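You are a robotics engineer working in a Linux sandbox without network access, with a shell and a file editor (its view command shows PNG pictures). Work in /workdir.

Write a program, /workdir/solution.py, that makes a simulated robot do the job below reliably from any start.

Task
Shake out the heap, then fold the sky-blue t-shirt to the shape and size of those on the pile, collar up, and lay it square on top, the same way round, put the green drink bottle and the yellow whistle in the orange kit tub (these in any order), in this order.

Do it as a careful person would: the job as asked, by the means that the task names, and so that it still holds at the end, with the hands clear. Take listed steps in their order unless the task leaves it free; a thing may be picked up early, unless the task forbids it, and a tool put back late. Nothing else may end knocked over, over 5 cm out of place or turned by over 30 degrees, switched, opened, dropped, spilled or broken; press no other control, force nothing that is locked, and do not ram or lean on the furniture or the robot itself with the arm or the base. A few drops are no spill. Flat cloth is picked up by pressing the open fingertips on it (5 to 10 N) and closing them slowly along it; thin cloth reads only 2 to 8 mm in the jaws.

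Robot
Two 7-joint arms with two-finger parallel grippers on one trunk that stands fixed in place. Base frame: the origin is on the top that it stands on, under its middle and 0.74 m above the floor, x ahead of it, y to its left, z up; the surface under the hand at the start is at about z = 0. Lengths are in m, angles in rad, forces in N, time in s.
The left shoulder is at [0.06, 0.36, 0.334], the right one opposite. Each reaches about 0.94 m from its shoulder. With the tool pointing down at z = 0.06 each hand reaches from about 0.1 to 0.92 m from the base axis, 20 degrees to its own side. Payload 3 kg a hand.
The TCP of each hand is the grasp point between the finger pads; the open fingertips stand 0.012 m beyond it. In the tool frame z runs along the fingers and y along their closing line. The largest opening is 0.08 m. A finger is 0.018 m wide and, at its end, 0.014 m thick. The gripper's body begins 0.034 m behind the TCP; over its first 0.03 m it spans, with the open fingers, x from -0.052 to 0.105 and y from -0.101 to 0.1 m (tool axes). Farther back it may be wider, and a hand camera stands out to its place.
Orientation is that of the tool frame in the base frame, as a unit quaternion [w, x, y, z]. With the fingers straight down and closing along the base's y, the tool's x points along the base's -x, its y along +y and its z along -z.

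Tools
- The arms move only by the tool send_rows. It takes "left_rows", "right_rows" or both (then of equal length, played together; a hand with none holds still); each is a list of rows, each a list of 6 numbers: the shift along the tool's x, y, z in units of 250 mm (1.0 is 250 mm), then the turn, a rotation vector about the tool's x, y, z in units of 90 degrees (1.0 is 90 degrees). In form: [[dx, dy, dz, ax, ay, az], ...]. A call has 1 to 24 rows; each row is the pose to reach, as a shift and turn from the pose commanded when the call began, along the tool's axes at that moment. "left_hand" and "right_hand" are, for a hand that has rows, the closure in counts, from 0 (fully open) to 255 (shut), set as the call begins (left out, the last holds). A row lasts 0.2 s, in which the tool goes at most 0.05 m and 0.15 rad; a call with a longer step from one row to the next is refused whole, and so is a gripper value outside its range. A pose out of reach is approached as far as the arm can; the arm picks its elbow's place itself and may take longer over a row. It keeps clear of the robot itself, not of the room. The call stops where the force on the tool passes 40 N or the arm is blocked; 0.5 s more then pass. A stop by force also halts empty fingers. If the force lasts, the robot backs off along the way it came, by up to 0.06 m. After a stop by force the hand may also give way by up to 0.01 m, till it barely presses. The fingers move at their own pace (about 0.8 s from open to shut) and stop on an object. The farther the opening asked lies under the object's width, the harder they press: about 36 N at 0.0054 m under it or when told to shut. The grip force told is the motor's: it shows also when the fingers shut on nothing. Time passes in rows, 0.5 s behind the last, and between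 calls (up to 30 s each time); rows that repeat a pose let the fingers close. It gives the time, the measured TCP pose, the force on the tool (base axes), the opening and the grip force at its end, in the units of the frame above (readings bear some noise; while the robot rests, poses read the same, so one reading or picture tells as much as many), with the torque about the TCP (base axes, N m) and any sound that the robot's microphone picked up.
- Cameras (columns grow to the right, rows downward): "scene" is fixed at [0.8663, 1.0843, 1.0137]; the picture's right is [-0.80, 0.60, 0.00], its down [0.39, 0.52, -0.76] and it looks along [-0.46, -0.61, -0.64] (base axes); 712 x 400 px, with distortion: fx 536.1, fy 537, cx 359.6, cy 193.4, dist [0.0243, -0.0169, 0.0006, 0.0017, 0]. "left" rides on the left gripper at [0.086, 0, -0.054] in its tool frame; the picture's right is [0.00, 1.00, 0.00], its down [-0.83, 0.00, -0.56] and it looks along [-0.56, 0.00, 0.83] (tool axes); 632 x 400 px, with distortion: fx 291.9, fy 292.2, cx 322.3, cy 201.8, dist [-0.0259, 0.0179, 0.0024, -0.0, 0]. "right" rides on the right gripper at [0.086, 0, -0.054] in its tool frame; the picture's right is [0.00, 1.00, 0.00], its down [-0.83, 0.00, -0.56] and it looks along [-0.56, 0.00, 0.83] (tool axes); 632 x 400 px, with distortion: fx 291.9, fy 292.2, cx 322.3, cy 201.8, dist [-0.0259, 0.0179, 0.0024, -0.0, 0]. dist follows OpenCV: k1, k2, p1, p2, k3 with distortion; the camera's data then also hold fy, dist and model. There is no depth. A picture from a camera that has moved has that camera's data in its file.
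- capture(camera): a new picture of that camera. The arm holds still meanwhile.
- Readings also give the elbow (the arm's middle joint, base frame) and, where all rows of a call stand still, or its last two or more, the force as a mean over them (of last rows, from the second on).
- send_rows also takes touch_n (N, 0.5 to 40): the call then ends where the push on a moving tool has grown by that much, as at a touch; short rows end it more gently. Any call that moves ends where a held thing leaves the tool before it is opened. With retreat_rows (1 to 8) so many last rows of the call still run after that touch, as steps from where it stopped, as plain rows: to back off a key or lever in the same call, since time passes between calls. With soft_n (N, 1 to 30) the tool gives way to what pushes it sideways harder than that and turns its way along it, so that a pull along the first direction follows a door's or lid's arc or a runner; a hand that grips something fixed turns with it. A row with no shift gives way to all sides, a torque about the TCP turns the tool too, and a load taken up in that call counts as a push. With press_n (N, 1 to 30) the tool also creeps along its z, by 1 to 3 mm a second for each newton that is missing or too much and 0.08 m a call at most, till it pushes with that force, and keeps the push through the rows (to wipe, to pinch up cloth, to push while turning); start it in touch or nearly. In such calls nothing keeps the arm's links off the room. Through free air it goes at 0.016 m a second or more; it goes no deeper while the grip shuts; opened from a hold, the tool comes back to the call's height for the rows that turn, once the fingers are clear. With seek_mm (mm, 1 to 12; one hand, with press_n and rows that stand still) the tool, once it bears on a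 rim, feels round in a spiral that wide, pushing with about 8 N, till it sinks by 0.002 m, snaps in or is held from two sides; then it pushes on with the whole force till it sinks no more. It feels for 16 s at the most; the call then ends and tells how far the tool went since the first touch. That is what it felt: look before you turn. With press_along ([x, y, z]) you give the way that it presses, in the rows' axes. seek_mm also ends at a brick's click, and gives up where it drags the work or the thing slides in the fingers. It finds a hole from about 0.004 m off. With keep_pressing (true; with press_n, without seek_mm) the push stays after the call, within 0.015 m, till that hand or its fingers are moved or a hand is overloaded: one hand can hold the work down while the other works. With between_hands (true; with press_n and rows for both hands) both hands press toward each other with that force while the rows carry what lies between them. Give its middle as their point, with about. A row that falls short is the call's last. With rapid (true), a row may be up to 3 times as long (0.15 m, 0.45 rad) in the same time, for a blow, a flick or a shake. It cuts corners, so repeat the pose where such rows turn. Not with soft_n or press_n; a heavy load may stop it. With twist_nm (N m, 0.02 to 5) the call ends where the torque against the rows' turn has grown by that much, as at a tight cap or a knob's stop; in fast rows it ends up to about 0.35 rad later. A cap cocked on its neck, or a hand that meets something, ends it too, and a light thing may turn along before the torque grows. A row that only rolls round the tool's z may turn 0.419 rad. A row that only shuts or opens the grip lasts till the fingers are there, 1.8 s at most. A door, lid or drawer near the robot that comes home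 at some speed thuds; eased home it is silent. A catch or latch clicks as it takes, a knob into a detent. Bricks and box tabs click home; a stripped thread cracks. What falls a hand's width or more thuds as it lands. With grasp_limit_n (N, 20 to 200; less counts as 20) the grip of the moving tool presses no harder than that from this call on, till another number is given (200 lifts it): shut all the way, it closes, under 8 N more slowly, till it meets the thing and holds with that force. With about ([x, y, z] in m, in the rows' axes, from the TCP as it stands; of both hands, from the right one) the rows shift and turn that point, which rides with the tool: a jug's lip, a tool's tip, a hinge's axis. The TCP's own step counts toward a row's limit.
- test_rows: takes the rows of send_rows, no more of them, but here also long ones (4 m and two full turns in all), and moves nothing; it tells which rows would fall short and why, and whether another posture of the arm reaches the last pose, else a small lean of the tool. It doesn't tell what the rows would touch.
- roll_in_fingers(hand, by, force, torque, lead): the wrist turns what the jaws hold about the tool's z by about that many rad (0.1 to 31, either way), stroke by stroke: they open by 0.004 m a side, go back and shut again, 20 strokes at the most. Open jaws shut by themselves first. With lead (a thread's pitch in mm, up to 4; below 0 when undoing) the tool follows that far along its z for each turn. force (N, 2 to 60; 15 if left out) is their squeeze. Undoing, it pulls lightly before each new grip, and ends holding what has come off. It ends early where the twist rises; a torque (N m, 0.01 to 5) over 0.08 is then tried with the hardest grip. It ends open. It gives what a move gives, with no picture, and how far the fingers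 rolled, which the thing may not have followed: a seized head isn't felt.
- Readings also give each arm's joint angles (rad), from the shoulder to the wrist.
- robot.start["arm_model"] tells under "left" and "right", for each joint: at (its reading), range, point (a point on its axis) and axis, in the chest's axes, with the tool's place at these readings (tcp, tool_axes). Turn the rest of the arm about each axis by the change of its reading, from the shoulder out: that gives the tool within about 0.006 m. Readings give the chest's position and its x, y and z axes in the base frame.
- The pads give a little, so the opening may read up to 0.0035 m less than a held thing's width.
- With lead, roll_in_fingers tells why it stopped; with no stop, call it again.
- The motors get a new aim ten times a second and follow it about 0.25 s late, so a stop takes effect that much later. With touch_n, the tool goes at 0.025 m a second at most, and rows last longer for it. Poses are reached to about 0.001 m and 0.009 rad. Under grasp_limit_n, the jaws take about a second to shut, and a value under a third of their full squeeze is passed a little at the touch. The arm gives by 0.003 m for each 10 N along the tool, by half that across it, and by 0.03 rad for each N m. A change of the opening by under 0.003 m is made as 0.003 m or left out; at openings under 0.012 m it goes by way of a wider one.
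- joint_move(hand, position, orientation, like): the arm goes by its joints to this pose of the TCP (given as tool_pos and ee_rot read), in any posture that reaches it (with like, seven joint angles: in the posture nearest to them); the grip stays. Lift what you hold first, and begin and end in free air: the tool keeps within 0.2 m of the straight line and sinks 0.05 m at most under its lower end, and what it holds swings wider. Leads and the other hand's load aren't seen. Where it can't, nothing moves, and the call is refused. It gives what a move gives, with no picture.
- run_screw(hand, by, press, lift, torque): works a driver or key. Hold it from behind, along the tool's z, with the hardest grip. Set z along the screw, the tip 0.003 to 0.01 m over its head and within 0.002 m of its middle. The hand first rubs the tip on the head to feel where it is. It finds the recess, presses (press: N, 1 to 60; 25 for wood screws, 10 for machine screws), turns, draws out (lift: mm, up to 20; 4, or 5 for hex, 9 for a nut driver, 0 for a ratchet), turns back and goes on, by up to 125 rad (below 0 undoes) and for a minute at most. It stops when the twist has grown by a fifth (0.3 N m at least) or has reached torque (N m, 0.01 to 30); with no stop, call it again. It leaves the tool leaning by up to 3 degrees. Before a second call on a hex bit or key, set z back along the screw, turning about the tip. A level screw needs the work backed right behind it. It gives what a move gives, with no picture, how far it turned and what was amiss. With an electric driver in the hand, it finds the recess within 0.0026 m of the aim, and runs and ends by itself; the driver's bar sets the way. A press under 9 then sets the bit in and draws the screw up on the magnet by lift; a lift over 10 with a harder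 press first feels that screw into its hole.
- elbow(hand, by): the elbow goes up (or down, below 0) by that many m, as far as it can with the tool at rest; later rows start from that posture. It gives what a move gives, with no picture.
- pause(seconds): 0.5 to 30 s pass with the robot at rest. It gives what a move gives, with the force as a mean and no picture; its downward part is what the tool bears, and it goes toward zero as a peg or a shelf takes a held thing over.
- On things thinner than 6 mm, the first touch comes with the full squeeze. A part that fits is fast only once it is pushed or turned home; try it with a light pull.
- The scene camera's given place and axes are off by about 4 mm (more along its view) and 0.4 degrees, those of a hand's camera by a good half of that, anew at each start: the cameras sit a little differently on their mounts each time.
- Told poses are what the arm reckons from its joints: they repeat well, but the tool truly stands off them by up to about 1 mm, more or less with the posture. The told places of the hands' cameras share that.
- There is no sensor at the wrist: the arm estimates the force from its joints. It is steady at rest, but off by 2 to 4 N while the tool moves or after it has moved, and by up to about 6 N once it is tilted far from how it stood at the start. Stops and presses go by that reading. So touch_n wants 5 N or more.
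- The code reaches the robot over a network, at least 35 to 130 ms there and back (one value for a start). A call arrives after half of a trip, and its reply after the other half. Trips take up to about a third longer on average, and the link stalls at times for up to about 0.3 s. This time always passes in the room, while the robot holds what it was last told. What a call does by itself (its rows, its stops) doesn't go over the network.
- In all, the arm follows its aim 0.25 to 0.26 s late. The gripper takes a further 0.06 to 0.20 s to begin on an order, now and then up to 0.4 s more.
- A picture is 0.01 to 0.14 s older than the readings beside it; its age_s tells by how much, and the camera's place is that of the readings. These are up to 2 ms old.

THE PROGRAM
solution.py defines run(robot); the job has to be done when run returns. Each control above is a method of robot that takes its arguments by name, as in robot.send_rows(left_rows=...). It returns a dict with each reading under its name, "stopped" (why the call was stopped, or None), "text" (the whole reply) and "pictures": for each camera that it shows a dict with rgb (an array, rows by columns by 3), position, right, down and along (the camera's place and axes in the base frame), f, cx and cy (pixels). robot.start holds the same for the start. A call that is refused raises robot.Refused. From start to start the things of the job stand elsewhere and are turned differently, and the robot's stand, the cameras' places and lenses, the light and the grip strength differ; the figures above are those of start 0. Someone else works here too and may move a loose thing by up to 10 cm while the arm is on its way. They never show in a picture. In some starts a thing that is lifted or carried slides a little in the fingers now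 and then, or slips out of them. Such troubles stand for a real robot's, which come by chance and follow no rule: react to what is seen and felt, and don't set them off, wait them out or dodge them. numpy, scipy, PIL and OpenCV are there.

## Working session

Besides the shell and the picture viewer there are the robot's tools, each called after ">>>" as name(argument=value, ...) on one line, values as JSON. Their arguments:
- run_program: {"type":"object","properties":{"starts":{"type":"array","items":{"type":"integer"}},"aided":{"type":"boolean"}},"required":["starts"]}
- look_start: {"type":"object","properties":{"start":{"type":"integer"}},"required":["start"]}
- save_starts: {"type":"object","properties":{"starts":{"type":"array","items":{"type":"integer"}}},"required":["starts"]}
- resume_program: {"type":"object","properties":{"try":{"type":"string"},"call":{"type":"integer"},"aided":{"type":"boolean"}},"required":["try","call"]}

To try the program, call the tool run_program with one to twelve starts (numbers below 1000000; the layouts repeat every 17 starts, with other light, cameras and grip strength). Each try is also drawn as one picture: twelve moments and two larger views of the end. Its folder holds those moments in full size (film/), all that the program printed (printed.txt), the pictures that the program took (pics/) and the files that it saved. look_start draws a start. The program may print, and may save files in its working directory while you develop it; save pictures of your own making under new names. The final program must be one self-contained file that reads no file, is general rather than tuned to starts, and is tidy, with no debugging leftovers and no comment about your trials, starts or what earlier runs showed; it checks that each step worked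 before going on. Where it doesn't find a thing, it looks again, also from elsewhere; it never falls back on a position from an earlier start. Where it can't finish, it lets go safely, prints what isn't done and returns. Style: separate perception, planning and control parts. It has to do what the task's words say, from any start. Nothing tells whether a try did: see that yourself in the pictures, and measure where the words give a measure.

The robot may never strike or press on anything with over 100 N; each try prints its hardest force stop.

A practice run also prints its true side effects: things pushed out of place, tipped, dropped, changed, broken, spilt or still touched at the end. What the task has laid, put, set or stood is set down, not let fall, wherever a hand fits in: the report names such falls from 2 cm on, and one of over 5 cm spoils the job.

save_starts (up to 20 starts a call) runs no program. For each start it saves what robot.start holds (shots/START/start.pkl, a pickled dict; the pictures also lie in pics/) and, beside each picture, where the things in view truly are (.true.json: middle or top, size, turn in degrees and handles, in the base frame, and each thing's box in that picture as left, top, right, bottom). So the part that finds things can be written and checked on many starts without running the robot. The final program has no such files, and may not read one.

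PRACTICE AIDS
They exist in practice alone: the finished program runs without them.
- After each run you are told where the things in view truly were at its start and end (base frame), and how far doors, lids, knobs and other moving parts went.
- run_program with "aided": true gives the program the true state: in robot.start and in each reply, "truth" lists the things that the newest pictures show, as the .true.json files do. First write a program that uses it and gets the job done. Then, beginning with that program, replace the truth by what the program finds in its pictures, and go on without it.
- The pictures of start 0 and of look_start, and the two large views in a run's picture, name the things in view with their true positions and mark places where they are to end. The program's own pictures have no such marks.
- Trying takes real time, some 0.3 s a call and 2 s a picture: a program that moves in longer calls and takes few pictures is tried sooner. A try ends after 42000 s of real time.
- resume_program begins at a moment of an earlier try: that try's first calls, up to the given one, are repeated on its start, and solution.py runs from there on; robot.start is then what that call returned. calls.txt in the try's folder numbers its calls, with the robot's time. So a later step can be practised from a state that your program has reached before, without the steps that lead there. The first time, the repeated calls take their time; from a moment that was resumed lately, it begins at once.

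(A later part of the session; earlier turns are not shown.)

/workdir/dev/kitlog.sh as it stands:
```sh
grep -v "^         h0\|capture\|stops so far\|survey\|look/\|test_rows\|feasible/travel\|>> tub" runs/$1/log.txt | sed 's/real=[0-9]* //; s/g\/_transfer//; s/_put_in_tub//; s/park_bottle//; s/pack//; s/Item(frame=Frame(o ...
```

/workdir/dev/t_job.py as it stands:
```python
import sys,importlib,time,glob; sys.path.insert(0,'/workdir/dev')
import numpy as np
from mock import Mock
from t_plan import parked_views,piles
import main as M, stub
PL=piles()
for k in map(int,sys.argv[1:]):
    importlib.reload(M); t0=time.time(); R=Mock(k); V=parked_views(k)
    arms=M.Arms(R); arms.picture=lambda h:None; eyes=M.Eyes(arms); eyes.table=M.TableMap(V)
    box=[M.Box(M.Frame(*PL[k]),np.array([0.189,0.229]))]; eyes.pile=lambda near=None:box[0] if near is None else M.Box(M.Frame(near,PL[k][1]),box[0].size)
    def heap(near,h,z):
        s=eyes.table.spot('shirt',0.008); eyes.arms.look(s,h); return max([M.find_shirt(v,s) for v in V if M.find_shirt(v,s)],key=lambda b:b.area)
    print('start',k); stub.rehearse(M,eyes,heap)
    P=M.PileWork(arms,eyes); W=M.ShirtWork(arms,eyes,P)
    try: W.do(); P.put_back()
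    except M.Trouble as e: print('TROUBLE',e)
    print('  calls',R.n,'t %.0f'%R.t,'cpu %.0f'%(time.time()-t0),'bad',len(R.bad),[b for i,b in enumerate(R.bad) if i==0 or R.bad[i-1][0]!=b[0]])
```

>>> run_program(starts=[1018,1001,15,32,49,1003,34,51,0,1013,1016,1022], aided=true)

```text
start 1018: the program ran to its end; ended at 121 s after 97 calls; force stops 0; side effects: none; picture: runs/027_start1018/film.png
truly, at the start (base frame, m): sky-blue t-shirt middle [0.308, 0.635, 0.032], its own corners (two of the hem, then the upper outer ends) [[0.312, 0.556, 0.001], [0.304, 0.628, 0.001], [0.407, 0.684, 0.001], [0.231, 0.581, 0.001]], the middle of its top edge [0.331, 0.719, 0.005], 21% lying open; green drink bottle middle [0.205, -0.109, 0.078], turned -85.0 degrees; tub top [0.092, -0.168, 0.012], turned -85.0 degrees; yellow whistle middle [0.217, -0.243, 0.018], turned -50.0 degrees
truly, at the end (base frame, m): sky-blue t-shirt middle [0.308, 0.635, 0.032], its own corners (two of the hem, then the upper outer ends) [[0.312, 0.556, 0.001], [0.304, 0.628, 0.001], [0.407, 0.684, 0.001], [0.231, 0.581, 0.001]], the middle of its top edge [0.331, 0.719, 0.005], 21% lying open; green drink bottle middle [0.084, -0.21, 0.082], turned -40.0 degrees; tub top [0.092, -0.168, 0.012], turned -85.0 degrees; yellow whistle middle [0.109, -0.121, 0.022], turned 169.0 degrees
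ok

start 1001: the program ran to its end; ended at 137 s after 107 calls; force stops 0; side effects: none; picture: runs/027_start1001/film.png
truly, at the start (base frame, m): sky-blue t-shirt middle [0.308, 0.635, 0.032], its own corners (two of the hem, then the upper outer ends) [[0.312, 0.556, 0.001], [0.304, 0.628, 0.001], [0.407, 0.684, 0.001], [0.231, 0.58, 0.001]], the middle of its top edge [0.331, 0.719, 0.005], 21% lying open; green drink bottle middle [0.205, -0.109, 0.078], turned -85.0 degrees; yellow whistle middle [0.217, -0.243, 0.018], turned -50.0 degrees
truly, at the end (base frame, m): sky-blue t-shirt middle [0.308, 0.635, 0.032], its own corners (two of the hem, then the upper outer ends) [[0.312, 0.556, 0.001], [0.304, 0.628, 0.001], [0.407, 0.684, 0.001], [0.231, 0.58, 0.001]], the middle of its top edge [0.331, 0.719, 0.005], 21% lying open; green drink bottle middle [0.083, -0.215, 0.082], turned -34.0 degrees; tub top [0.092, -0.168, 0.012], turned -85.0 degrees; yellow whistle middle [0.106, -0.126, 0.022], turned 170.0 degrees
ok

start 15: the program ran to its end; ended at 123 s after 95 calls; force stops 0; side effects: none; picture: runs/027_start15/film.png
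truly, at the start (base frame, m): sky-blue t-shirt middle [0.308, 0.635, 0.032], its own corners (two of the hem, then the upper outer ends) [[0.312, 0.556, 0.001], [0.304, 0.628, 0.001], [0.407, 0.684, 0.001], [0.231, 0.58, 0.001]], the middle of its top edge [0.331, 0.719, 0.005], 21% lying open; green drink bottle middle [0.205, -0.109, 0.078], turned -85.0 degrees; tub top [0.092, -0.168, 0.012], turned -85.0 degrees; yellow whistle middle [0.217, -0.243, 0.018], turned -50.0 degrees
truly, at the end (base frame, m): sky-blue t-shirt middle [0.308, 0.635, 0.032], its own corners (two of the hem, then the upper outer ends) [[0.312, 0.556, 0.001], [0.304, 0.628, 0.001], [0.407, 0.684, 0.001], [0.231, 0.58, 0.001]], the middle of its top edge [0.331, 0.719, 0.005], 21% lying open; green drink bottle middle [0.088, -0.202, 0.082], turned -85.0 degrees; tub top [0.096, -0.168, 0.012], turned -87.0 degrees; yellow whistle middle [0.116, -0.121, 0.022], turned 165.0 degrees
ok

start 32: the program ran to its end; ended at 125 s after 100 calls; force stops 0; side effects: none; picture: runs/027_start32/film.png
truly, at the start (base frame, m): sky-blue t-shirt middle [0.308, 0.635, 0.032], its own corners (two of the hem, then the upper outer ends) [[0.312, 0.556, 0.001], [0.304, 0.628, 0.001], [0.407, 0.684, 0.001], [0.231, 0.58, 0.001]], the middle of its top edge [0.331, 0.719, 0.005], 21% lying open; green drink bottle middle [0.205, -0.109, 0.078], turned -85.0 degrees; tub top [0.092, -0.168, 0.012], turned -85.0 degrees; yellow whistle middle [0.217, -0.243, 0.018], turned -50.0 degrees
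truly, at the end (base frame, m): sky-blue t-shirt middle [0.308, 0.635, 0.032], its own corners (two of the hem, then the upper outer ends) [[0.312, 0.556, 0.001], [0.304, 0.628, 0.001], [0.407, 0.684, 0.001], [0.231, 0.58, 0.001]], the middle of its top edge [0.331, 0.719, 0.005], 21% lying open; green drink bottle middle [0.084, -0.204, 0.082], turned -38.0 degrees; tub top [0.092, -0.169, 0.012], turned -85.0 degrees; yellow whistle middle [0.11, -0.12, 0.022], turned 167.0 degrees
truly, parts that move: brown carton back top flap turns from 90 (shut) to 0 (open) degrees: 0 at the start, 0 to 0 on the way, 0 at the end
ok

start 49: the program ran to its end; ended at 127 s after 92 calls; force stops 0; side effects: none; picture: runs/027_start49/film.png
truly, at the start (base frame, m): sky-blue t-shirt middle [0.308, 0.635, 0.032], its own corners (two of the hem, then the upper outer ends) [[0.312, 0.556, 0.001], [0.304, 0.628, 0.001], [0.407, 0.684, 0.001], [0.231, 0.58, 0.001]], the middle of its top edge [0.331, 0.719, 0.005], 21% lying open; green drink bottle middle [0.205, -0.109, 0.078], turned -85.0 degrees; yellow whistle middle [0.217, -0.243, 0.018], turned -50.0 degrees
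truly, at the end (base frame, m): sky-blue t-shirt middle [0.308, 0.635, 0.032], its own corners (two of the hem, then the upper outer ends) [[0.312, 0.556, 0.001], [0.304, 0.628, 0.001], [0.407, 0.684, 0.001], [0.231, 0.58, 0.001]], the middle of its top edge [0.331, 0.719, 0.005], 21% lying open; green drink bottle middle [0.087, -0.201, 0.082], turned -40.0 degrees; tub top [0.093, -0.168, 0.012], turned -86.0 degrees; yellow whistle middle [0.109, -0.124, 0.022], turned 160.0 degrees
ok

start 1003: the program ran to its end; ended at 121 s after 91 calls; force stops 0; side effects: none; picture: runs/027_start1003/film.png
truly, at the start (base frame, m): sky-blue t-shirt middle [0.371, 0.65, 0.032], its own corners (two of the hem, then the upper outer ends) [[0.368, 0.571, 0.001], [0.367, 0.643, 0.001], [0.474, 0.69, 0.001], [0.289, 0.602, 0.001]], the middle of its top edge [0.401, 0.731, 0.005], 21% lying open; green drink bottle middle [0.243, 0.091, 0.07], turned 150.0 degrees; yellow whistle middle [0.251, -0.194, 0.018], turned -34.0 degrees; folded white t-shirt middle [0.106, 0.566, 0.039], turned -89.0 degrees; folded blue t-shirt middle [0.104, 0.57, 0.018], turned -91.0 degrees; shirt board middle [0.103, 0.569, 0.004], turned -90.0 degrees
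truly, at the end (base frame, m): sky-blue t-shirt middle [0.371, 0.65, 0.032], its own corners (two of the hem, then the upper outer ends) [[0.368, 0.571, 0.001], [0.367, 0.643, 0.001], [0.474, 0.69, 0.001], [0.289, 0.602, 0.001]], the middle of its top edge [0.401, 0.731, 0.005], 21% lying open; green drink bottle middle [0.133, -0.138, 0.082], turned 85.0 degrees; yellow whistle middle [0.163, -0.069, 0.022], turned 145.0 degrees
ok

start 34: the program ran to its end; ended at 94 s after 70 calls; force stops 0; side effects: none; picture: runs/027_start34/film.png
truly, at the start (base frame, m): sky-blue t-shirt middle [0.371, 0.65, 0.032], its own corners (two of the hem, then the upper outer ends) [[0.368, 0.57, 0.001], [0.367, 0.643, 0.001], [0.474, 0.69, 0.001], [0.29, 0.602, 0.001]], the middle of its top edge [0.402, 0.731, 0.005], 21% lying open; green drink bottle middle [0.243, 0.091, 0.07], turned 150.0 degrees; tub top [0.137, -0.11, 0.012], turned -90.0 degrees; yellow whistle middle [0.251, -0.194, 0.018], turned -34.0 degrees; folded white t-shirt middle [0.106, 0.566, 0.039], turned -89.0 degrees; folded blue t-shirt middle [0.105, 0.569, 0.018], turned -91.0 degrees; shirt board middle [0.103, 0.569, 0.004], turned -90.0 degrees; football kit board middle [0.18, -0.11, 0.004], turned -90.0 degrees
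truly, at the end (base frame, m): sky-blue t-shirt middle [0.371, 0.65, 0.032], its own corners (two of the hem, then the upper outer ends) [[0.368, 0.57, 0.001], [0.367, 0.643, 0.001], [0.474, 0.69, 0.001], [0.29, 0.602, 0.001]], the middle of its top edge [0.402, 0.731, 0.005], 21% lying open; green drink bottle middle [0.131, -0.141, 0.082], turned 149.0 degrees; tub top [0.137, -0.11, 0.012], turned -90.0 degrees; yellow whistle middle [0.165, -0.069, 0.022], turned 135.0 degrees
ok

start 51: the program ran to its end; ended at 120 s after 88 calls; force stops 0; side effects: none; picture: runs/027_start51/film.png
truly, at the start (base frame, m): sky-blue t-shirt middle [0.371, 0.65, 0.032], its own corners (two of the hem, then the upper outer ends) [[0.368, 0.57, 0.001], [0.367, 0.643, 0.001], [0.474, 0.69, 0.001], [0.29, 0.602, 0.001]], the middle of its top edge [0.402, 0.731, 0.005], 21% lying open; green drink bottle middle [0.243, 0.091, 0.07], turned 150.0 degrees; tub top [0.137, -0.11, 0.012], turned -90.0 degrees; yellow whistle middle [0.251, -0.194, 0.018], turned -34.0 degrees
truly, at the end (base frame, m): sky-blue t-shirt middle [0.371, 0.65, 0.032], its own corners (two of the hem, then the upper outer ends) [[0.368, 0.57, 0.001], [0.367, 0.643, 0.001], [0.474, 0.69, 0.001], [0.29, 0.602, 0.001]], the middle of its top edge [0.402, 0.731, 0.005], 21% lying open; green drink bottle middle [0.133, -0.137, 0.082], turned 120.0 degrees; tub top [0.137, -0.11, 0.012], turned -90.0 degrees; yellow whistle middle [0.164, -0.069, 0.022], turned 139.0 degrees
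ok

start 0: the program ran to its end; ended at 97 s after 69 calls; force stops 0; side effects: none; picture: runs/027_start0/film.png
truly, at the start (base frame, m): sky-blue t-shirt middle [0.371, 0.65, 0.032], its own corners (two of the hem, then the upper outer ends) [[0.368, 0.571, 0.001], [0.367, 0.643, 0.001], [0.474, 0.69, 0.001], [0.289, 0.602, 0.001]], the middle of its top edge [0.401, 0.731, 0.005], 21% lying open; green drink bottle middle [0.243, 0.091, 0.07], turned 150.0 degrees; tub top [0.137, -0.11, 0.012], turned -90.0 degrees; yellow whistle middle [0.251, -0.194, 0.018], turned -34.0 degrees; folded white t-shirt middle [0.106, 0.566, 0.039], turned -89.0 degrees; folded blue t-shirt middle [0.104, 0.57, 0.018], turned -91.0 degrees; shirt board middle [0.103, 0.569, 0.004], turned -90.0 degrees
truly, at the end (base frame, m): sky-blue t-shirt middle [0.371, 0.65, 0.032], its own corners (two of the hem, then the upper outer ends) [[0.368, 0.571, 0.001], [0.367, 0.643, 0.001], [0.474, 0.69, 0.001], [0.289, 0.602, 0.001]], the middle of its top edge [0.401, 0.731, 0.005], 21% lying open; green drink bottle middle [0.13, -0.14, 0.082], turned 149.0 degrees; tub top [0.137, -0.11, 0.012], turned -90.0 degrees; yellow whistle middle [0.156, -0.077, 0.022], turned 134.0 degrees
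ok

start 1013: the program ran to its end; ended at 84 s after 64 calls; force stops 0; side effects: none; picture: runs/027_start1013/film.png
truly, at the start (base frame, m): sky-blue t-shirt middle [0.263, -0.51, 0.032], its own corners (two of the hem, then the upper outer ends) [[0.281, -0.433, 0.001], [0.268, -0.505, 0.001], [0.155, -0.531, 0.001], [0.352, -0.479, 0.001]], the middle of its top edge [0.218, -0.585, 0.005], 20% lying open; green drink bottle middle [0.408, 0.211, 0.078], turned 86.0 degrees; tub top [0.529, 0.253, 0.012], turned 86.0 degrees; yellow whistle middle [0.429, 0.363, 0.011], turned -129.0 degrees; orange kit tub middle [0.529, 0.253, 0.033], turned 86.0 degrees; football kit board middle [0.486, 0.256, 0.004], turned 86.0 degrees; folded white t-shirt middle [0.54, -0.451, 0.039], turned 93.0 degrees; folded blue t-shirt middle [0.54, -0.456, 0.018], turned 90.0 degrees; shirt board middle [0.543, -0.454, 0.004], turned 92.0 degrees
truly, at the end (base frame, m): sky-blue t-shirt middle [0.263, -0.51, 0.032], its own corners (two of the hem, then the upper outer ends) [[0.281, -0.433, 0.001], [0.268, -0.505, 0.001], [0.155, -0.531, 0.001], [0.352, -0.479, 0.001]], the middle of its top edge [0.218, -0.585, 0.005], 20% lying open; green drink bottle middle [0.537, 0.224, 0.082], turned 86.0 degrees; tub top [0.527, 0.253, 0.012], turned 88.0 degrees; yellow whistle middle [0.515, 0.301, 0.022], turned 169.0 degrees
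ok

start 1016: the program ran to its end; ended at 86 s after 64 calls; force stops 0; side effects: none; picture: runs/027_start1016/film.png
truly, at the start (base frame, m): sky-blue t-shirt middle [0.513, -0.036, 0.032], its own corners (two of the hem, then the upper outer ends) [[0.434, -0.04, 0.001], [0.506, -0.031, 0.001], [0.562, -0.134, 0.001], [0.458, 0.041, 0.001]], the middle of its top edge [0.597, -0.058, 0.005], 20% lying open; green drink bottle middle [0.445, 0.26, 0.078], turned 90.0 degrees; tub top [0.563, 0.31, 0.012], turned 90.0 degrees; yellow whistle middle [0.462, 0.336, 0.018], turned -141.0 degrees; orange kit tub middle [0.563, 0.31, 0.033], turned 90.0 degrees; football kit board middle [0.52, 0.31, 0.004], turned 90.0 degrees
truly, at the end (base frame, m): sky-blue t-shirt middle [0.513, -0.036, 0.032], its own corners (two of the hem, then the upper outer ends) [[0.434, -0.04, 0.001], [0.506, -0.031, 0.001], [0.562, -0.134, 0.001], [0.458, 0.041, 0.001]], the middle of its top edge [0.597, -0.058, 0.005], 20% lying open; green drink bottle middle [0.565, 0.284, 0.082], turned 90.0 degrees; tub top [0.562, 0.31, 0.012], turned 90.0 degrees; yellow whistle middle [0.548, 0.36, 0.022], turned 163.0 degrees
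ok

start 1022: the program ran to its end; ended at 90 s after 63 calls; force stops 0; side effects: none; picture: runs/027_start1022/film.png
truly, at the start (base frame, m): sky-blue t-shirt middle [0.513, -0.086, 0.032], its own corners (two of the hem, then the upper outer ends) [[0.434, -0.09, 0.001], [0.506, -0.081, 0.001], [0.562, -0.184, 0.001], [0.458, -0.009, 0.001]], the middle of its top edge [0.597, -0.108, 0.005], 20% lying open; green drink bottle middle [0.466, 0.195, 0.078], turned 94.0 degrees; tub top [0.579, 0.254, 0.012], turned 94.0 degrees; yellow whistle middle [0.428, 0.3, 0.019], turned 99.0 degrees; orange kit tub middle [0.579, 0.254, 0.033], turned 94.0 degrees; football kit board middle [0.537, 0.251, 0.004], turned 94.0 degrees
truly, at the end (base frame, m): sky-blue t-shirt middle [0.513, -0.086, 0.032], its own corners (two of the hem, then the upper outer ends) [[0.434, -0.09, 0.001], [0.506, -0.081, 0.001], [0.562, -0.184, 0.001], [0.458, -0.009, 0.001]], the middle of its top edge [0.597, -0.108, 0.005], 20% lying open; green drink bottle middle [0.573, 0.281, 0.082], turned 139.0 degrees; tub top [0.575, 0.253, 0.012], turned 93.0 degrees; yellow whistle middle [0.557, 0.203, 0.022], turned -11.0 degrees
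ok
```

```bash
cd /workdir; cp dev/v2.py solution.py; for s in 1018 1001 15 32 49 1003 34 51 0 1013 1016 1022; do echo $s $(grep -h ">> _transfer" runs/027_start$s/log.txt | awk '{print $3}') $(tail -1 runs/027_start$s/printed.txt | cut -c1-80); done
```

```text
1018 True None True True True ok
1001 False True None True True True ok
15 True None True True True ok
32 True None True True True ok
49 True None True True True ok
1003 True True False True ok
34 True True True ok
51 True True False True ok
0 True True True ok
1013 True True True ok
1016 True True True ok
1022 True True True ok
```

```bash
cd /workdir; for s in 1001 1003 51 15; do echo == $s; sh dev/kitlog.sh 027_start$s | grep -B9 "_transfer False" | cut -c1-120 | grep -v "hover"; done; sh dev/kitlog.sh 027_start15 | sed -n '/z=0.016/,$p' | grep -v "hover/travel\|^\[[0-9]*\] / " | cut -c1-110 | head -32
```

```text
== 1001
 >> feasible ('right', ([[ 0.201, -0.111, 0.132, 1.178, -0.119],
 [ 0.34 , -0.505, 0.132, -0.393, -0.119]]))
[12] / R=[ 0.202 -0.112 0.162] F=[-1 0 1] g=0.079 q=0.9 -0.4 0.2
[13] /feel_down R=[ 0.201 -0.111 0.132] F=[0 0 3] g=0.079 q=0.9 -0.3 0.2
[14] /squeeze R=[ 0.201 -0.111 0.132] F=[0 0 3] g=0.039 q=0.9 -0.3 0.2
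[15] /_carry R=[ 0.23 -0.139 0.202] F=[-1 1 2] g=0.0 q=0.8 -0.6 0.1 STOP= the held thing left the tool; the commanded po
[16] /squeeze R=[ 0.23 -0.139 0.202] F=[0 1 1] g=0.079 q=0.8 -0.6 0.1
[17] / R=[ 0.23 -0.139 0.272] F=[-2 0 -1] g=0.079 q=0.8 -0.7 0.1
 >> _transfer False
== 1003
 >> feasible ('right', ([[ 0.581, -0.462, 0.124, -0.393, -0.369],
 [ 0.133, -0.141, 0.124, 1.178, -0.369]]))
[64] / R=[ 0.579 -0.461 0.153] F=[0 0 0] g=0.08 q=0.1 0.4 -0.3
[65] /feel_down R=[ 0.579 -0.461 0.123] F=[ 0 -1 0] g=0.08 q=0.1 0.5 -0.3
[66] /squeeze R=[ 0.58 -0.461 0.124] F=[-1 -1 0] g=0.039 q=0.1 0.5 -0.3
[67] /_carry R=[ 0.396 -0.33 0.205] F=[ 1 -1 0] g=0.029 q=0.2 -0.2 -0.1 STOP= the held thing left the tool; the commande
[68] /squeeze R=[ 0.397 -0.33 0.205] F=[ 0 -1 0] g=0.079 q=0.2 -0.2 -0.1
[69] / R=[ 0.396 -0.329 0.275] F=[-1 -1 -1] g=0.079 q=0.2 -0.3 -0.1
 >> _transfer False
== 51
 >> feasible ('right', ([[ 0.655, -0.465, 0.124, -0.393, -0.379],
 [ 0.131, -0.142, 0.124, 1.178, -0.379]]))
[62] / R=[ 0.653 -0.466 0.152] F=[0 3 2] g=0.08 q=0.1 0.6 -0.4
[63] /feel_down R=[ 0.653 -0.465 0.122] F=[-1 3 2] g=0.08 q=0.1 0.7 -0.4
[64] /squeeze R=[ 0.654 -0.465 0.123] F=[-1 3 2] g=0.039 q=0.1 0.7 -0.4
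[65] /_carry R=[ 0.237 -0.209 0.204] F=[0 3 1] g=0.008 q=0.8 -0.6 -0.0 STOP= the held thing left the tool; the commanded
[66] /squeeze R=[ 0.237 -0.209 0.204] F=[0 3 1] g=0.079 q=0.8 -0.6 -0.0
[67] / R=[ 0.237 -0.209 0.275] F=[ 0 1 -2] g=0.079 q=0.8 -0.7 -0.0
 >> _transfer False
== 15
 >> item ([ 0.226, -0.238]), angle=-2.164), z=0.016, round=True)
 >> feasible None
 >> _transfer None
 >> feasible ('right', ([[ 0.226, -0.238, 0.016, 0.584, 0. ],
 [ 0.43 , 0.06 , 0.016, 1.178, 0. ]]))
[42] /feel_down R=[ 0.227 -0.237 0.023] F=[ 2 -1 0] g=0.046 q=0.3 0.2 0.3 STOP= touch
[44] /squeeze R=[ 0.226 -0.239 0.025] F=[ 2 0 -1] g=0.023 q=0.3 0.2 0.3
[45] /_carry R=[0.431 0.059 0.085] F=[ 1 1 -1] g=0.023 q=0.4 0.5 0.4
[46] /_carry/feel_down R=[0.431 0.059 0.026] F=[ 1 -1 -1] g=0.023 q=0.5 0.6 0.3 STOP= touch
[47] /squeeze R=[0.431 0.059 0.026] F=[ 1 0 -1] g=0.032 q=0.5 0.6 0.3
 >> _transfer True
 >> item ([0.434, 0.061]), angle=-1.565), z=0.016, round=True)
 >> feasible ('left', ([[ 0.434, 0.061, 0.016, 1.183, 0. ],
 [ 0.108, -0.134, 0.016, -1.902, 0. ]]))
[62] /feel_down L=[0.431 0.062 0.018] F=[ 1 0 -1] g=0.046 q=-1.6 -0.7 2.4
[63] /feel_down L=[0.431 0.062 0.013] F=[0 0 0] g=0.046 q=-1.6 -0.7 2.4 STOP= touch
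[65] /squeeze L=[0.431 0.062 0.014] F=[ 0 0 -1] g=0.023 q=-1.6 -0.7 2.4
[66] /_carry L=[ 0.147 -0.11 0.097] F=[ 2 -1 -1] g=0.023 q=-1.1 -0.3 2.5
[67] /_carry L=[ 0.108 -0.134 0.085] F=[ 1 0 -2] g=0.023 q=-1.0 -0.4 2.6
[68] /_carry/feel_down L=[ 0.108 -0.135 0.026] F=[ 0 0 -1] g=0.023 q=-1.2 -0.5 2.7 STOP= touch
[69] /squeeze L=[ 0.108 -0.135 0.026] F=[ 1 0 -1] g=0.033 q=-1.2 -0.5 2.7
 >> _transfer True
 >> item ([ 0.342, -0.502]), angle=0.0), z=0.124, round=True)
 >> feasible ('right', ([[ 0.342, -0.502, 0.124, -0.393, -0.591],
 [ 0.092, -0.197, 0.124, 1.178, -0.591]]))
[87] /feel_down R=[ 0.341 -0.502 0.127] F=[0 0 1] g=0.079 q=-0.3 0.1 -0.1
[88] /squeeze R=[ 0.341 -0.502 0.127] F=[0 0 1] g=0.040 q=-0.3 0.1 -0.1
[89] /_carry R=[ 0.09 -0.198 0.197] F=[ 1 -1 -2] g=0.040 q=0.8 -0.7 0.6
[90] /_carry/feel_down R=[ 0.09 -0.198 0.14 ] F=[ 1 -2 -4] g=0.040 q=0.7 -0.4 0.7 STOP= touch
[91] /squeeze R=[ 0.09 -0.198 0.14 ] F=[ 1 -2 -1] g=0.049 q=0.7 -0.4 0.7
 >> _transfer True
[95] travel R=[ 0.361 -0.427 0.501] F=[ 1 0 -2] g=0.079 q=-0.0 -0.8 -0.1
```

```bash
cd /workdir; grep -h "^\[\(5[5-9]\|6[01]\)\]" runs/027_start15/log.txt | cut -c1-190; grep -h "lift_elbow" runs/027_start*/log.txt | cut -c1-150 | head; cd dev; python3 t_job.py 1 4 15 2>&1 | tail -5
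```

```text
[55] capture left item/look/picture
[56] g/feasible/travel t=62.2 real=266 L=[0.359 0.43  0.499] F=[ 0  0 -2] g=0.0799 q=-0.3 -0.8 0.0
[57] test_rows left hand would fall short: row 13, 14, 15, 16, 17, 18 (row 13: the arm would meet the robot's body; short by 0.007 m and 1.169 rad; another posture of the arm reaches the las
[58] test_rows every row is in reach
[59] _transfer/hover/travel t=64.9 real=279 L=[0.431 0.062 0.128] F=[ 0  0 -1] g=0.0461 q=-1.3 -0.4 2.0
[60] capture left pack/_put_in_tub/g/_transfer/picture
[61] pack/_put_in_tub/g/_transfer t=66.0 real=284 L=[0.431 0.062 0.074] F=[ 1 -1 -1] g=0.0461 q=-1.4 -0.6 2.2
[11] park_bottle/g/_transfer/lift_elbow/_repose t=14.7 real=47 R=[0.243 0.089 0.214] F=[0 2 2] g=0.08 q=1.0 -0.0 0.2 joint_move
  lay [0 1] at [0.6  0.03] 172
  lay [-1  0] at [ 0.5  -0.07] 120
  lay [ 0 -1] at [0.57 0.21] -135
  carry {'left': ([0.41, 0.16, 0.01, -0.79, 0.1], [0.34, 0.5, 0.08, -1.54, 0.3]), 'right': ([0.52, 0.05, 0.01, 2.36, 0.1], [0.34, 0.34, 0.08, 1.61, 0.3])}
  calls 164 t 409 cpu 11 bad 0 []
```

```bash
cd /workdir; cp dev/main.py dev/v3.py; cp -r dev/src dev/src_028; cp dev/main.py solution.py
```

```text
(no output)
```

>>> run_program(starts=[1024,1025,1026,1027,1028,1029,1030,1031,1032,1033,1034,1035])

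```text
start 1024: the program ran to its end; ended at 306 s after 165 calls; force stops 0; side effects: none; picture: runs/028_start1024/film.png
truly, at the start (base frame, m): sky-blue t-shirt middle [0.317, -0.488, 0.032], its own corners (two of the hem, then the upper outer ends) [[0.327, -0.409, 0.001], [0.321, -0.482, 0.001], [0.21, -0.517, 0.001], [0.403, -0.449, 0.001]], the middle of its top edge [0.278, -0.566, 0.005], 21% lying open; green drink bottle middle [0.478, 0.095, 0.027], turned -174.0 degrees; tub top [0.562, 0.299, 0.012], turned 93.0 degrees; yellow whistle middle [0.417, 0.376, 0.018], turned 144.0 degrees; orange kit tub middle [0.562, 0.299, 0.033], turned 93.0 degrees; football kit board middle [0.519, 0.297, 0.004], turned 93.0 degrees; folded white t-shirt middle [0.588, -0.439, 0.039], turned 96.0 degrees; folded blue t-shirt middle [0.588, -0.446, 0.018], turned 93.0 degrees; shirt board middle [0.591, -0.442, 0.004], turned 95.0 degrees
truly, at the end (base frame, m): sky-blue t-shirt middle [0.594, -0.438, 0.063], its own corners (two of the hem, then the upper outer ends) [[0.517, -0.461, 0.06], [0.524, -0.39, 0.067], [0.523, -0.384, 0.06], [0.578, -0.503, 0.067]], the middle of its top edge [0.481, -0.462, 0.051], 29% lying open; green drink bottle middle [0.561, 0.306, 0.039], turned 22.0 degrees; yellow whistle middle [0.593, 0.349, 0.022], turned 164.0 degrees

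start 1025: the program ran to its end; ended at 245 s after 137 calls; force stops 0; side effects: none; picture: runs/028_start1025/film.png
truly, at the start (base frame, m): sky-blue t-shirt middle [0.507, -0.004, 0.032], its own corners (two of the hem, then the upper outer ends) [[0.586, 0.0, 0.001], [0.514, -0.009, 0.001], [0.458, 0.094, 0.001], [0.562, -0.081, 0.001]], the middle of its top edge [0.423, 0.018, 0.005], 21% lying open; green drink bottle middle [0.451, 0.321, 0.078], turned 89.0 degrees; tub top [0.57, 0.369, 0.012], turned 89.0 degrees; yellow whistle middle [0.457, 0.42, 0.018], turned 70.0 degrees; orange kit tub middle [0.57, 0.369, 0.033], turned 89.0 degrees; football kit board middle [0.527, 0.37, 0.004], turned 89.0 degrees
truly, at the end (base frame, m): sky-blue t-shirt middle [0.564, -0.359, 0.065], its own corners (two of the hem, then the upper outer ends) [[0.496, -0.365, 0.066], [0.509, -0.345, 0.059], [0.541, -0.282, 0.059], [0.545, -0.402, 0.069]], the middle of its top edge [0.447, -0.352, 0.051], 26% lying open; green drink bottle middle [0.569, 0.34, 0.082], turned 134.0 degrees; tub top [0.567, 0.37, 0.012], turned 90.0 degrees; yellow whistle middle [0.551, 0.416, 0.022], turned 166.0 degrees

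start 1026: the program ran to its end; ended at 267 s after 143 calls; force stops 0; side effects: none; picture: runs/028_start1026/film.png
truly, at the start (base frame, m): sky-blue t-shirt middle [0.513, -0.036, 0.032], its own corners (two of the hem, then the upper outer ends) [[0.434, -0.04, 0.001], [0.506, -0.031, 0.001], [0.562, -0.134, 0.001], [0.458, 0.041, 0.001]], the middle of its top edge [0.597, -0.058, 0.005], 20% lying open; green drink bottle middle [0.457, 0.23, 0.078], turned 70.0 degrees; tub top [0.577, 0.31, 0.012], turned 90.0 degrees; yellow whistle middle [0.454, 0.343, 0.018], turned -1.0 degrees; orange kit tub middle [0.577, 0.31, 0.033], turned 90.0 degrees; football kit board middle [0.534, 0.31, 0.004], turned 90.0 degrees
truly, at the end (base frame, m): sky-blue t-shirt middle [0.547, -0.455, 0.063], its own corners (two of the hem, then the upper outer ends) [[0.462, -0.489, 0.059], [0.461, -0.462, 0.065], [0.488, -0.4, 0.064], [0.519, -0.466, 0.066]], the middle of its top edge [0.439, -0.47, 0.051], 27% lying open; green drink bottle middle [0.586, 0.341, 0.082], turned 66.0 degrees; tub top [0.578, 0.31, 0.012], turned 91.0 degrees; yellow whistle middle [0.558, 0.267, 0.022], turned -20.0 degrees

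start 1027: the program ran to its end; ended at 798 s after 340 calls; force stops 0; side effects: none; picture: runs/028_start1027/film.png
truly, at the start (base frame, m): sky-blue t-shirt middle [0.513, 0.064, 0.032], its own corners (two of the hem, then the upper outer ends) [[0.434, 0.06, 0.001], [0.506, 0.069, 0.001], [0.562, -0.034, 0.001], [0.458, 0.141, 0.001]], the middle of its top edge [0.597, 0.042, 0.005], 20% lying open; green drink bottle middle [0.445, 0.36, 0.078], turned 90.0 degrees; tub top [0.563, 0.41, 0.012], turned 90.0 degrees; yellow whistle middle [0.419, 0.475, 0.018], turned -154.0 degrees; football kit board middle [0.52, 0.41, 0.004], turned 90.0 degrees; orange kit tub middle [0.563, 0.41, 0.033], turned 90.0 degrees
truly, at the end (base frame, m): sky-blue t-shirt middle [0.541, 0.083, 0.013], its own corners (two of the hem, then the upper outer ends) [[0.369, -0.075, 0.002], [0.556, -0.139, 0.01], [0.654, 0.164, 0.003], [0.555, 0.196, 0.008]], the middle of its top edge [0.661, 0.192, 0.002], 46% lying open; green drink bottle middle [0.215, 0.75, 0.07], turned -180.0 degrees; tub top [0.563, 0.41, 0.012], turned 90.0 degrees; yellow whistle middle [0.419, 0.475, 0.018], turned -154.0 degrees
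Starting on the shirt again, as it is not of the pile's size
Starting on the shirt again, as an edge has slipped out of the fingers
Not done, since the hands cannot get to where they are needed: the shirt is not folded neatly on the pile; the bottle and the whistle are not both in the tub

start 1028: the program ran to its end; ended at 278 s after 155 calls; force stops 0; side effects: none; picture: runs/028_start1028/film.png
truly, at the start (base frame, m): sky-blue t-shirt middle [0.513, -0.036, 0.032], its own corners (two of the hem, then the upper outer ends) [[0.434, -0.04, 0.001], [0.506, -0.031, 0.001], [0.562, -0.134, 0.001], [0.458, 0.041, 0.001]], the middle of its top edge [0.597, -0.058, 0.005], 20% lying open; green drink bottle middle [0.459, 0.25, 0.078], turned 92.0 degrees; tub top [0.576, 0.303, 0.012], turned 92.0 degrees; yellow whistle middle [0.463, 0.358, 0.018], turned -178.0 degrees; orange kit tub middle [0.576, 0.303, 0.033], turned 92.0 degrees; football kit board middle [0.533, 0.302, 0.004], turned 92.0 degrees
truly, at the end (base frame, m): sky-blue t-shirt middle [0.458, -0.437, 0.063], its own corners (two of the hem, then the upper outer ends) [[0.365, -0.456, 0.066], [0.353, -0.414, 0.059], [0.455, -0.393, 0.067], [0.439, -0.509, 0.064]], the middle of its top edge [0.35, -0.424, 0.059], 26% lying open; green drink bottle middle [0.573, 0.26, 0.082], turned 95.0 degrees; tub top [0.565, 0.288, 0.012], turned 93.0 degrees; yellow whistle middle [0.549, 0.335, 0.022], turned 165.0 degrees

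start 1029: the program ran to its end; ended at 948 s after 446 calls; force stops 2, the hardest at 40 N; side effects: none; picture: runs/028_start1029/film.png
truly, at the start (base frame, m): sky-blue t-shirt middle [0.317, -0.449, 0.032], its own corners (two of the hem, then the upper outer ends) [[0.299, -0.372, 0.001], [0.319, -0.442, 0.001], [0.228, -0.514, 0.001], [0.383, -0.383, 0.001]], the middle of its top edge [0.308, -0.536, 0.005], 20% lying open; green drink bottle middle [0.52, 0.175, 0.027], turned 4.0 degrees; tub top [0.563, 0.36, 0.012], turned 90.0 degrees; yellow whistle middle [0.416, 0.462, 0.01], turned -99.0 degrees; orange kit tub middle [0.563, 0.36, 0.033], turned 90.0 degrees; football kit board middle [0.52, 0.36, 0.004], turned 90.0 degrees; folded white t-shirt middle [0.593, -0.33, 0.039], turned 94.0 degrees; folded blue t-shirt middle [0.592, -0.335, 0.018], turned 92.0 degrees; shirt board middle [0.596, -0.333, 0.004], turned 93.0 degrees
truly, at the end (base frame, m): sky-blue t-shirt middle [0.596, -0.325, 0.064], its own corners (two of the hem, then the upper outer ends) [[0.528, -0.345, 0.058], [0.539, -0.297, 0.06], [0.529, -0.304, 0.056], [0.562, -0.372, 0.063]], the middle of its top edge [0.48, -0.34, 0.051], 28% lying open; green drink bottle middle [0.566, 0.366, 0.039], turned -158.0 degrees; yellow whistle middle [0.595, 0.408, 0.022], turned 170.0 degrees
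Starting on the shirt again, as an edge has slipped out of the fingers

start 1030: the program ran to its end; ended at 298 s after 161 calls; force stops 0; side effects: none; picture: runs/028_start1030/film.png
truly, at the start (base frame, m): sky-blue t-shirt middle [0.263, -0.51, 0.032], its own corners (two of the hem, then the upper outer ends) [[0.281, -0.433, 0.001], [0.268, -0.505, 0.001], [0.155, -0.531, 0.001], [0.352, -0.479, 0.001]], the middle of its top edge [0.218, -0.585, 0.005], 20% lying open; green drink bottle middle [0.408, 0.211, 0.078], turned 86.0 degrees; tub top [0.529, 0.253, 0.012], turned 86.0 degrees; yellow whistle middle [0.429, 0.363, 0.011], turned -129.0 degrees; orange kit tub middle [0.529, 0.253, 0.033], turned 86.0 degrees; football kit board middle [0.486, 0.256, 0.004], turned 86.0 degrees; folded white t-shirt middle [0.54, -0.451, 0.039], turned 93.0 degrees; folded blue t-shirt middle [0.54, -0.456, 0.018], turned 90.0 degrees; shirt board middle [0.543, -0.454, 0.004], turned 92.0 degrees
truly, at the end (base frame, m): sky-blue t-shirt middle [0.553, -0.446, 0.063], its own corners (two of the hem, then the upper outer ends) [[0.459, -0.502, 0.056], [0.478, -0.427, 0.06], [0.52, -0.417, 0.062], [0.538, -0.497, 0.059]], the middle of its top edge [0.447, -0.471, 0.051], 28% lying open; green drink bottle middle [0.529, 0.225, 0.082], turned 86.0 degrees; tub top [0.526, 0.254, 0.012], turned 88.0 degrees; yellow whistle middle [0.511, 0.3, 0.022], turned 165.0 degrees

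start 1031: the program ran to its end; ended at 561 s after 261 calls; force stops 0; side effects: none; picture: runs/028_start1031/film.png
truly, at the start (base frame, m): sky-blue t-shirt middle [0.274, -0.459, 0.032], its own corners (two of the hem, then the upper outer ends) [[0.27, -0.38, 0.001], [0.278, -0.452, 0.001], [0.176, -0.509, 0.001], [0.351, -0.404, 0.001]], the middle of its top edge [0.252, -0.543, 0.005], 20% lying open; green drink bottle middle [0.442, 0.204, 0.07], turned 81.0 degrees; tub top [0.517, 0.366, 0.012], turned 89.0 degrees; yellow whistle middle [0.406, 0.439, 0.018], turned 15.0 degrees; orange kit tub middle [0.517, 0.366, 0.033], turned 89.0 degrees; football kit board middle [0.474, 0.367, 0.004], turned 89.0 degrees; folded white t-shirt middle [0.55, -0.374, 0.039], turned 94.0 degrees; folded blue t-shirt middle [0.549, -0.38, 0.018], turned 92.0 degrees; shirt board middle [0.553, -0.377, 0.004], turned 93.0 degrees
truly, at the end (base frame, m): sky-blue t-shirt middle [0.559, -0.364, 0.061], its own corners (two of the hem, then the upper outer ends) [[0.487, -0.415, 0.061], [0.483, -0.349, 0.058], [0.499, -0.3, 0.062], [0.507, -0.37, 0.071]], the middle of its top edge [0.444, -0.374, 0.051], 30% lying open; green drink bottle middle [0.518, 0.336, 0.082], turned 126.0 degrees; tub top [0.514, 0.367, 0.012], turned 90.0 degrees; yellow whistle middle [0.5, 0.411, 0.022], turned 165.0 degrees
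Starting on the shirt again, as an edge has slipped out of the fingers

start 1032: the program ran to its end; ended at 283 s after 146 calls; force stops 0; side effects: none; picture: runs/028_start1032/film.png
truly, at the start (base frame, m): sky-blue t-shirt middle [0.513, -0.086, 0.032], its own corners (two of the hem, then the upper outer ends) [[0.434, -0.09, 0.001], [0.506, -0.081, 0.001], [0.562, -0.184, 0.001], [0.458, -0.009, 0.001]], the middle of its top edge [0.597, -0.108, 0.005], 20% lying open; green drink bottle middle [0.497, 0.11, 0.07], turned -9.0 degrees; tub top [0.563, 0.26, 0.012], turned 90.0 degrees; yellow whistle middle [0.413, 0.352, 0.015], turned -60.0 degrees; orange kit tub middle [0.563, 0.26, 0.033], turned 90.0 degrees; football kit board middle [0.52, 0.26, 0.004], turned 90.0 degrees
truly, at the end (base frame, m): sky-blue t-shirt middle [0.561, -0.47, 0.064], its own corners (two of the hem, then the upper outer ends) [[0.505, -0.509, 0.065], [0.494, -0.469, 0.063], [0.458, -0.449, 0.051], [0.576, -0.507, 0.062]], the middle of its top edge [0.469, -0.547, 0.051], 29% lying open; green drink bottle middle [0.565, 0.287, 0.082], turned -13.0 degrees; tub top [0.567, 0.26, 0.012], turned 91.0 degrees; yellow whistle middle [0.578, 0.211, 0.022], turned -28.0 degrees

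start 1033: the program ran to its end; ended at 273 s after 146 calls; force stops 0; side effects: none; picture: runs/028_start1033/film.png
truly, at the start (base frame, m): sky-blue t-shirt middle [0.513, -0.036, 0.032], its own corners (two of the hem, then the upper outer ends) [[0.434, -0.04, 0.001], [0.506, -0.031, 0.001], [0.562, -0.134, 0.001], [0.458, 0.041, 0.001]], the middle of its top edge [0.597, -0.058, 0.005], 20% lying open; green drink bottle middle [0.445, 0.26, 0.078], turned 90.0 degrees; tub top [0.563, 0.31, 0.012], turned 90.0 degrees; yellow whistle middle [0.462, 0.336, 0.018], turned -141.0 degrees; orange kit tub middle [0.563, 0.31, 0.033], turned 90.0 degrees; football kit board middle [0.52, 0.31, 0.004], turned 90.0 degrees; folded white t-shirt middle [0.566, -0.378, 0.039], turned 104.0 degrees; folded blue t-shirt middle [0.567, -0.387, 0.018], turned 101.0 degrees; shirt board middle [0.569, -0.38, 0.004], turned 103.0 degrees
truly, at the end (base frame, m): sky-blue t-shirt middle [0.569, -0.366, 0.063], its own corners (two of the hem, then the upper outer ends) [[0.492, -0.4, 0.068], [0.502, -0.372, 0.058], [0.52, -0.321, 0.059], [0.505, -0.355, 0.072]], the middle of its top edge [0.458, -0.395, 0.051], 28% lying open; green drink bottle middle [0.562, 0.28, 0.082], turned 89.0 degrees; tub top [0.561, 0.31, 0.012], turned 90.0 degrees; yellow whistle middle [0.549, 0.353, 0.022], turned 160.0 degrees

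start 1034: the program ran to its end; ended at 238 s after 132 calls; force stops 0; side effects: none; picture: runs/028_start1034/film.png
truly, at the start (base frame, m): sky-blue t-shirt middle [0.513, 0.064, 0.032], its own corners (two of the hem, then the upper outer ends) [[0.434, 0.06, 0.001], [0.506, 0.069, 0.001], [0.562, -0.034, 0.001], [0.458, 0.141, 0.001]], the middle of its top edge [0.597, 0.042, 0.005], 20% lying open; green drink bottle middle [0.457, 0.246, 0.07], turned -156.0 degrees; tub top [0.572, 0.409, 0.012], turned 93.0 degrees; yellow whistle middle [0.396, 0.474, 0.012], turned 140.0 degrees; orange kit tub middle [0.572, 0.409, 0.033], turned 93.0 degrees; football kit board middle [0.529, 0.407, 0.004], turned 93.0 degrees
truly, at the end (base frame, m): sky-blue t-shirt middle [0.589, -0.338, 0.062], its own corners (two of the hem, then the upper outer ends) [[0.496, -0.381, 0.062], [0.494, -0.322, 0.064], [0.549, -0.263, 0.063], [0.552, -0.326, 0.07]], the middle of its top edge [0.484, -0.364, 0.057], 27% lying open; green drink bottle middle [0.579, 0.385, 0.082], turned -111.0 degrees; tub top [0.572, 0.409, 0.012], turned 93.0 degrees; yellow whistle middle [0.556, 0.446, 0.024], turned -88.0 degrees

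start 1035: the program ran to its end; ended at 847 s after 461 calls; force stops 1, the hardest at 48 N; side effects: none; picture: runs/028_start1035/film.png
truly, at the start (base frame, m): sky-blue t-shirt middle [0.308, 0.635, 0.032], its own corners (two of the hem, then the upper outer ends) [[0.312, 0.556, 0.001], [0.304, 0.628, 0.001], [0.407, 0.684, 0.001], [0.231, 0.581, 0.001]], the middle of its top edge [0.331, 0.719, 0.005], 21% lying open; green drink bottle middle [0.205, -0.109, 0.078], turned -85.0 degrees; tub top [0.092, -0.168, 0.012], turned -85.0 degrees; yellow whistle middle [0.217, -0.243, 0.018], turned -50.0 degrees
truly, at the end (base frame, m): sky-blue t-shirt middle [0.053, 0.581, 0.062], its own corners (two of the hem, then the upper outer ends) [[0.129, 0.618, 0.071], [0.148, 0.531, 0.058], [0.089, 0.561, 0.054], [0.086, 0.566, 0.071]], the middle of its top edge [0.16, 0.609, 0.051], 29% lying open; green drink bottle middle [0.102, -0.152, 0.039], turned -158.0 degrees; tub top [0.109, -0.162, 0.012], turned -91.0 degrees; yellow whistle middle [0.136, -0.114, 0.022], turned 159.0 degrees
Starting on the shirt again, as an edge has slipped out of the fingers
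```

```bash
cd /workdir; cat dev/uverd.py; python3 dev/uverd.py 028
```

```text
"""Unaided runs: replay the stack verdicts."""
import sys; sys.path.insert(0,'/workdir/dev')
from useq import *
import main as M
ims=[]
for d in sorted(sum((glob.glob(f'/workdir/runs/{r}*') for r in sys.argv[1:]),[])):
    calls=[l.split() for l in open(d+'/calls.txt')]; caps=[(int(c[0]),float(c[1])) for c in calls if c[3]=='capture']; casts={}; pile=None; seq=[]
    for (n,t),f in zip(caps,hand_pics(d)):
        p=load(f); h=f.split('_')[-1]; v=M.View(p,casts.get(h)); casts[h]=v.cast; z=p['position'][2]
        c=on_plane(p,[[322,175]])[0][:2]
        if abs(z-0.45)<0.01:
            b=blue(p)
            if b is None or abs(b[0][0]-320)>90:
                r=M.find_pile(v,c)
                if r is not None and M.norm(r.frame.origin-c)<0.12: pile=r; seq=['pile']
            elif seq==['pile','pack'] or seq==['pile','pack','pack']:
                s=M.find_shirt(v,pile.frame.origin,M.PILE_TOP+0.012); seq=[]
                e=np.percentile(pile.frame.local(s.outline),[1.5,98.5],axis=0); box=M.bounding_box(s,pile.frame.angle)
                print(d[-4:],n,'edges',np.round(1000*(e-[-pile.size/2,pile.size/2])).ravel(),'size',np.round(1000*(box.size-pile.size)),'pile',np.round(1000*pile.size),'over %.0f'%(1000*M.overhang(s,box.frame)),M.stack_fault(s,pile))
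                ims+=[tile(*pack,0.36,260),tile(n,t,f,z,0.36,260)]
        elif abs(z-0.42)<0.01 and seq and blue(p) is not None and abs(blue(p)[0][0]-320)<90: seq.append('pack'); pack=(n,t,f,z)
while len(ims)%6: ims.append(ims[0]*0)
cv2.imwrite('/workdir/viz/a.png',grid(ims,6))
1024 116 edges [-2. -4.  8.  0.] size [9. 4.] pile [186. 225.] over 8 None
1025 87 edges [10. -2.  2.  2.] size [-8.  4.] pile [189. 228.] over 7 None
1026 95 edges [ 1. -4. 14. -9.] size [12. -5.] pile [187. 225.] over 11 None
1027 91 edges [-51.  -4.  10.  -5.] size [60. -2.] pile [191. 229.] over 15 it is not of the pile's size
1028 105 edges [-3. 10. -3.  1.] size [ 0. -9.] pile [186. 223.] over 5 None
1029 333 edges [ 5. -8.  6. -1.] size [0. 8.] pile [189. 228.] over 7 None
1030 112 edges [-0. 12. 17.  6.] size [15. -5.] pile [189. 229.] over 10 None
1031 211 edges [-7. -2. 11.  5.] size [18.  7.] pile [188. 227.] over 10 None
1032 98 edges [-1. -7. 10.  2.] size [7. 7.] pile [186. 224.] over 7 None
1033 98 edges [-7. -4.  3. -0.] size [9. 5.] pile [186. 225.] over 8 None
1034 89 edges [-6.  5. -1.  4.] size [ 5. -3.] pile [189. 228.] over 5 None
1035 268 edges [ -5. -10.  15.   1.] size [20. 10.] pile [186. 210.] over 7 None
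```

```bash
cd /workdir; cmp solution.py dev/v3.py && echo same; tail -25 runs/028_start1027/calls.txt | cut -c1-200
```

```text
same
316 746.4 s send_rows
317 747.8 s send_rows
318 748.8 s send_rows
319 751.8 s send_rows
320 751.9 s capture
321 757.6 s send_rows
322 759.1 s send_rows
323 760.9 s send_rows
324 762.4 s send_rows
325 763.1 s send_rows
326 766.3 s joint_move
327 767.9 s send_rows
328 771.8 s joint_move
329 774.5 s send_rows
330 778.5 s send_rows
331 779.2 s send_rows
332 780.0 s send_rows
333 782.4 s joint_move
334 783.2 s send_rows
335 787.0 s joint_move
336 789.7 s send_rows
337 793.1 s send_rows
338 794.2 s send_rows
339 795.2 s send_rows
340 797.6 s send_rows
```

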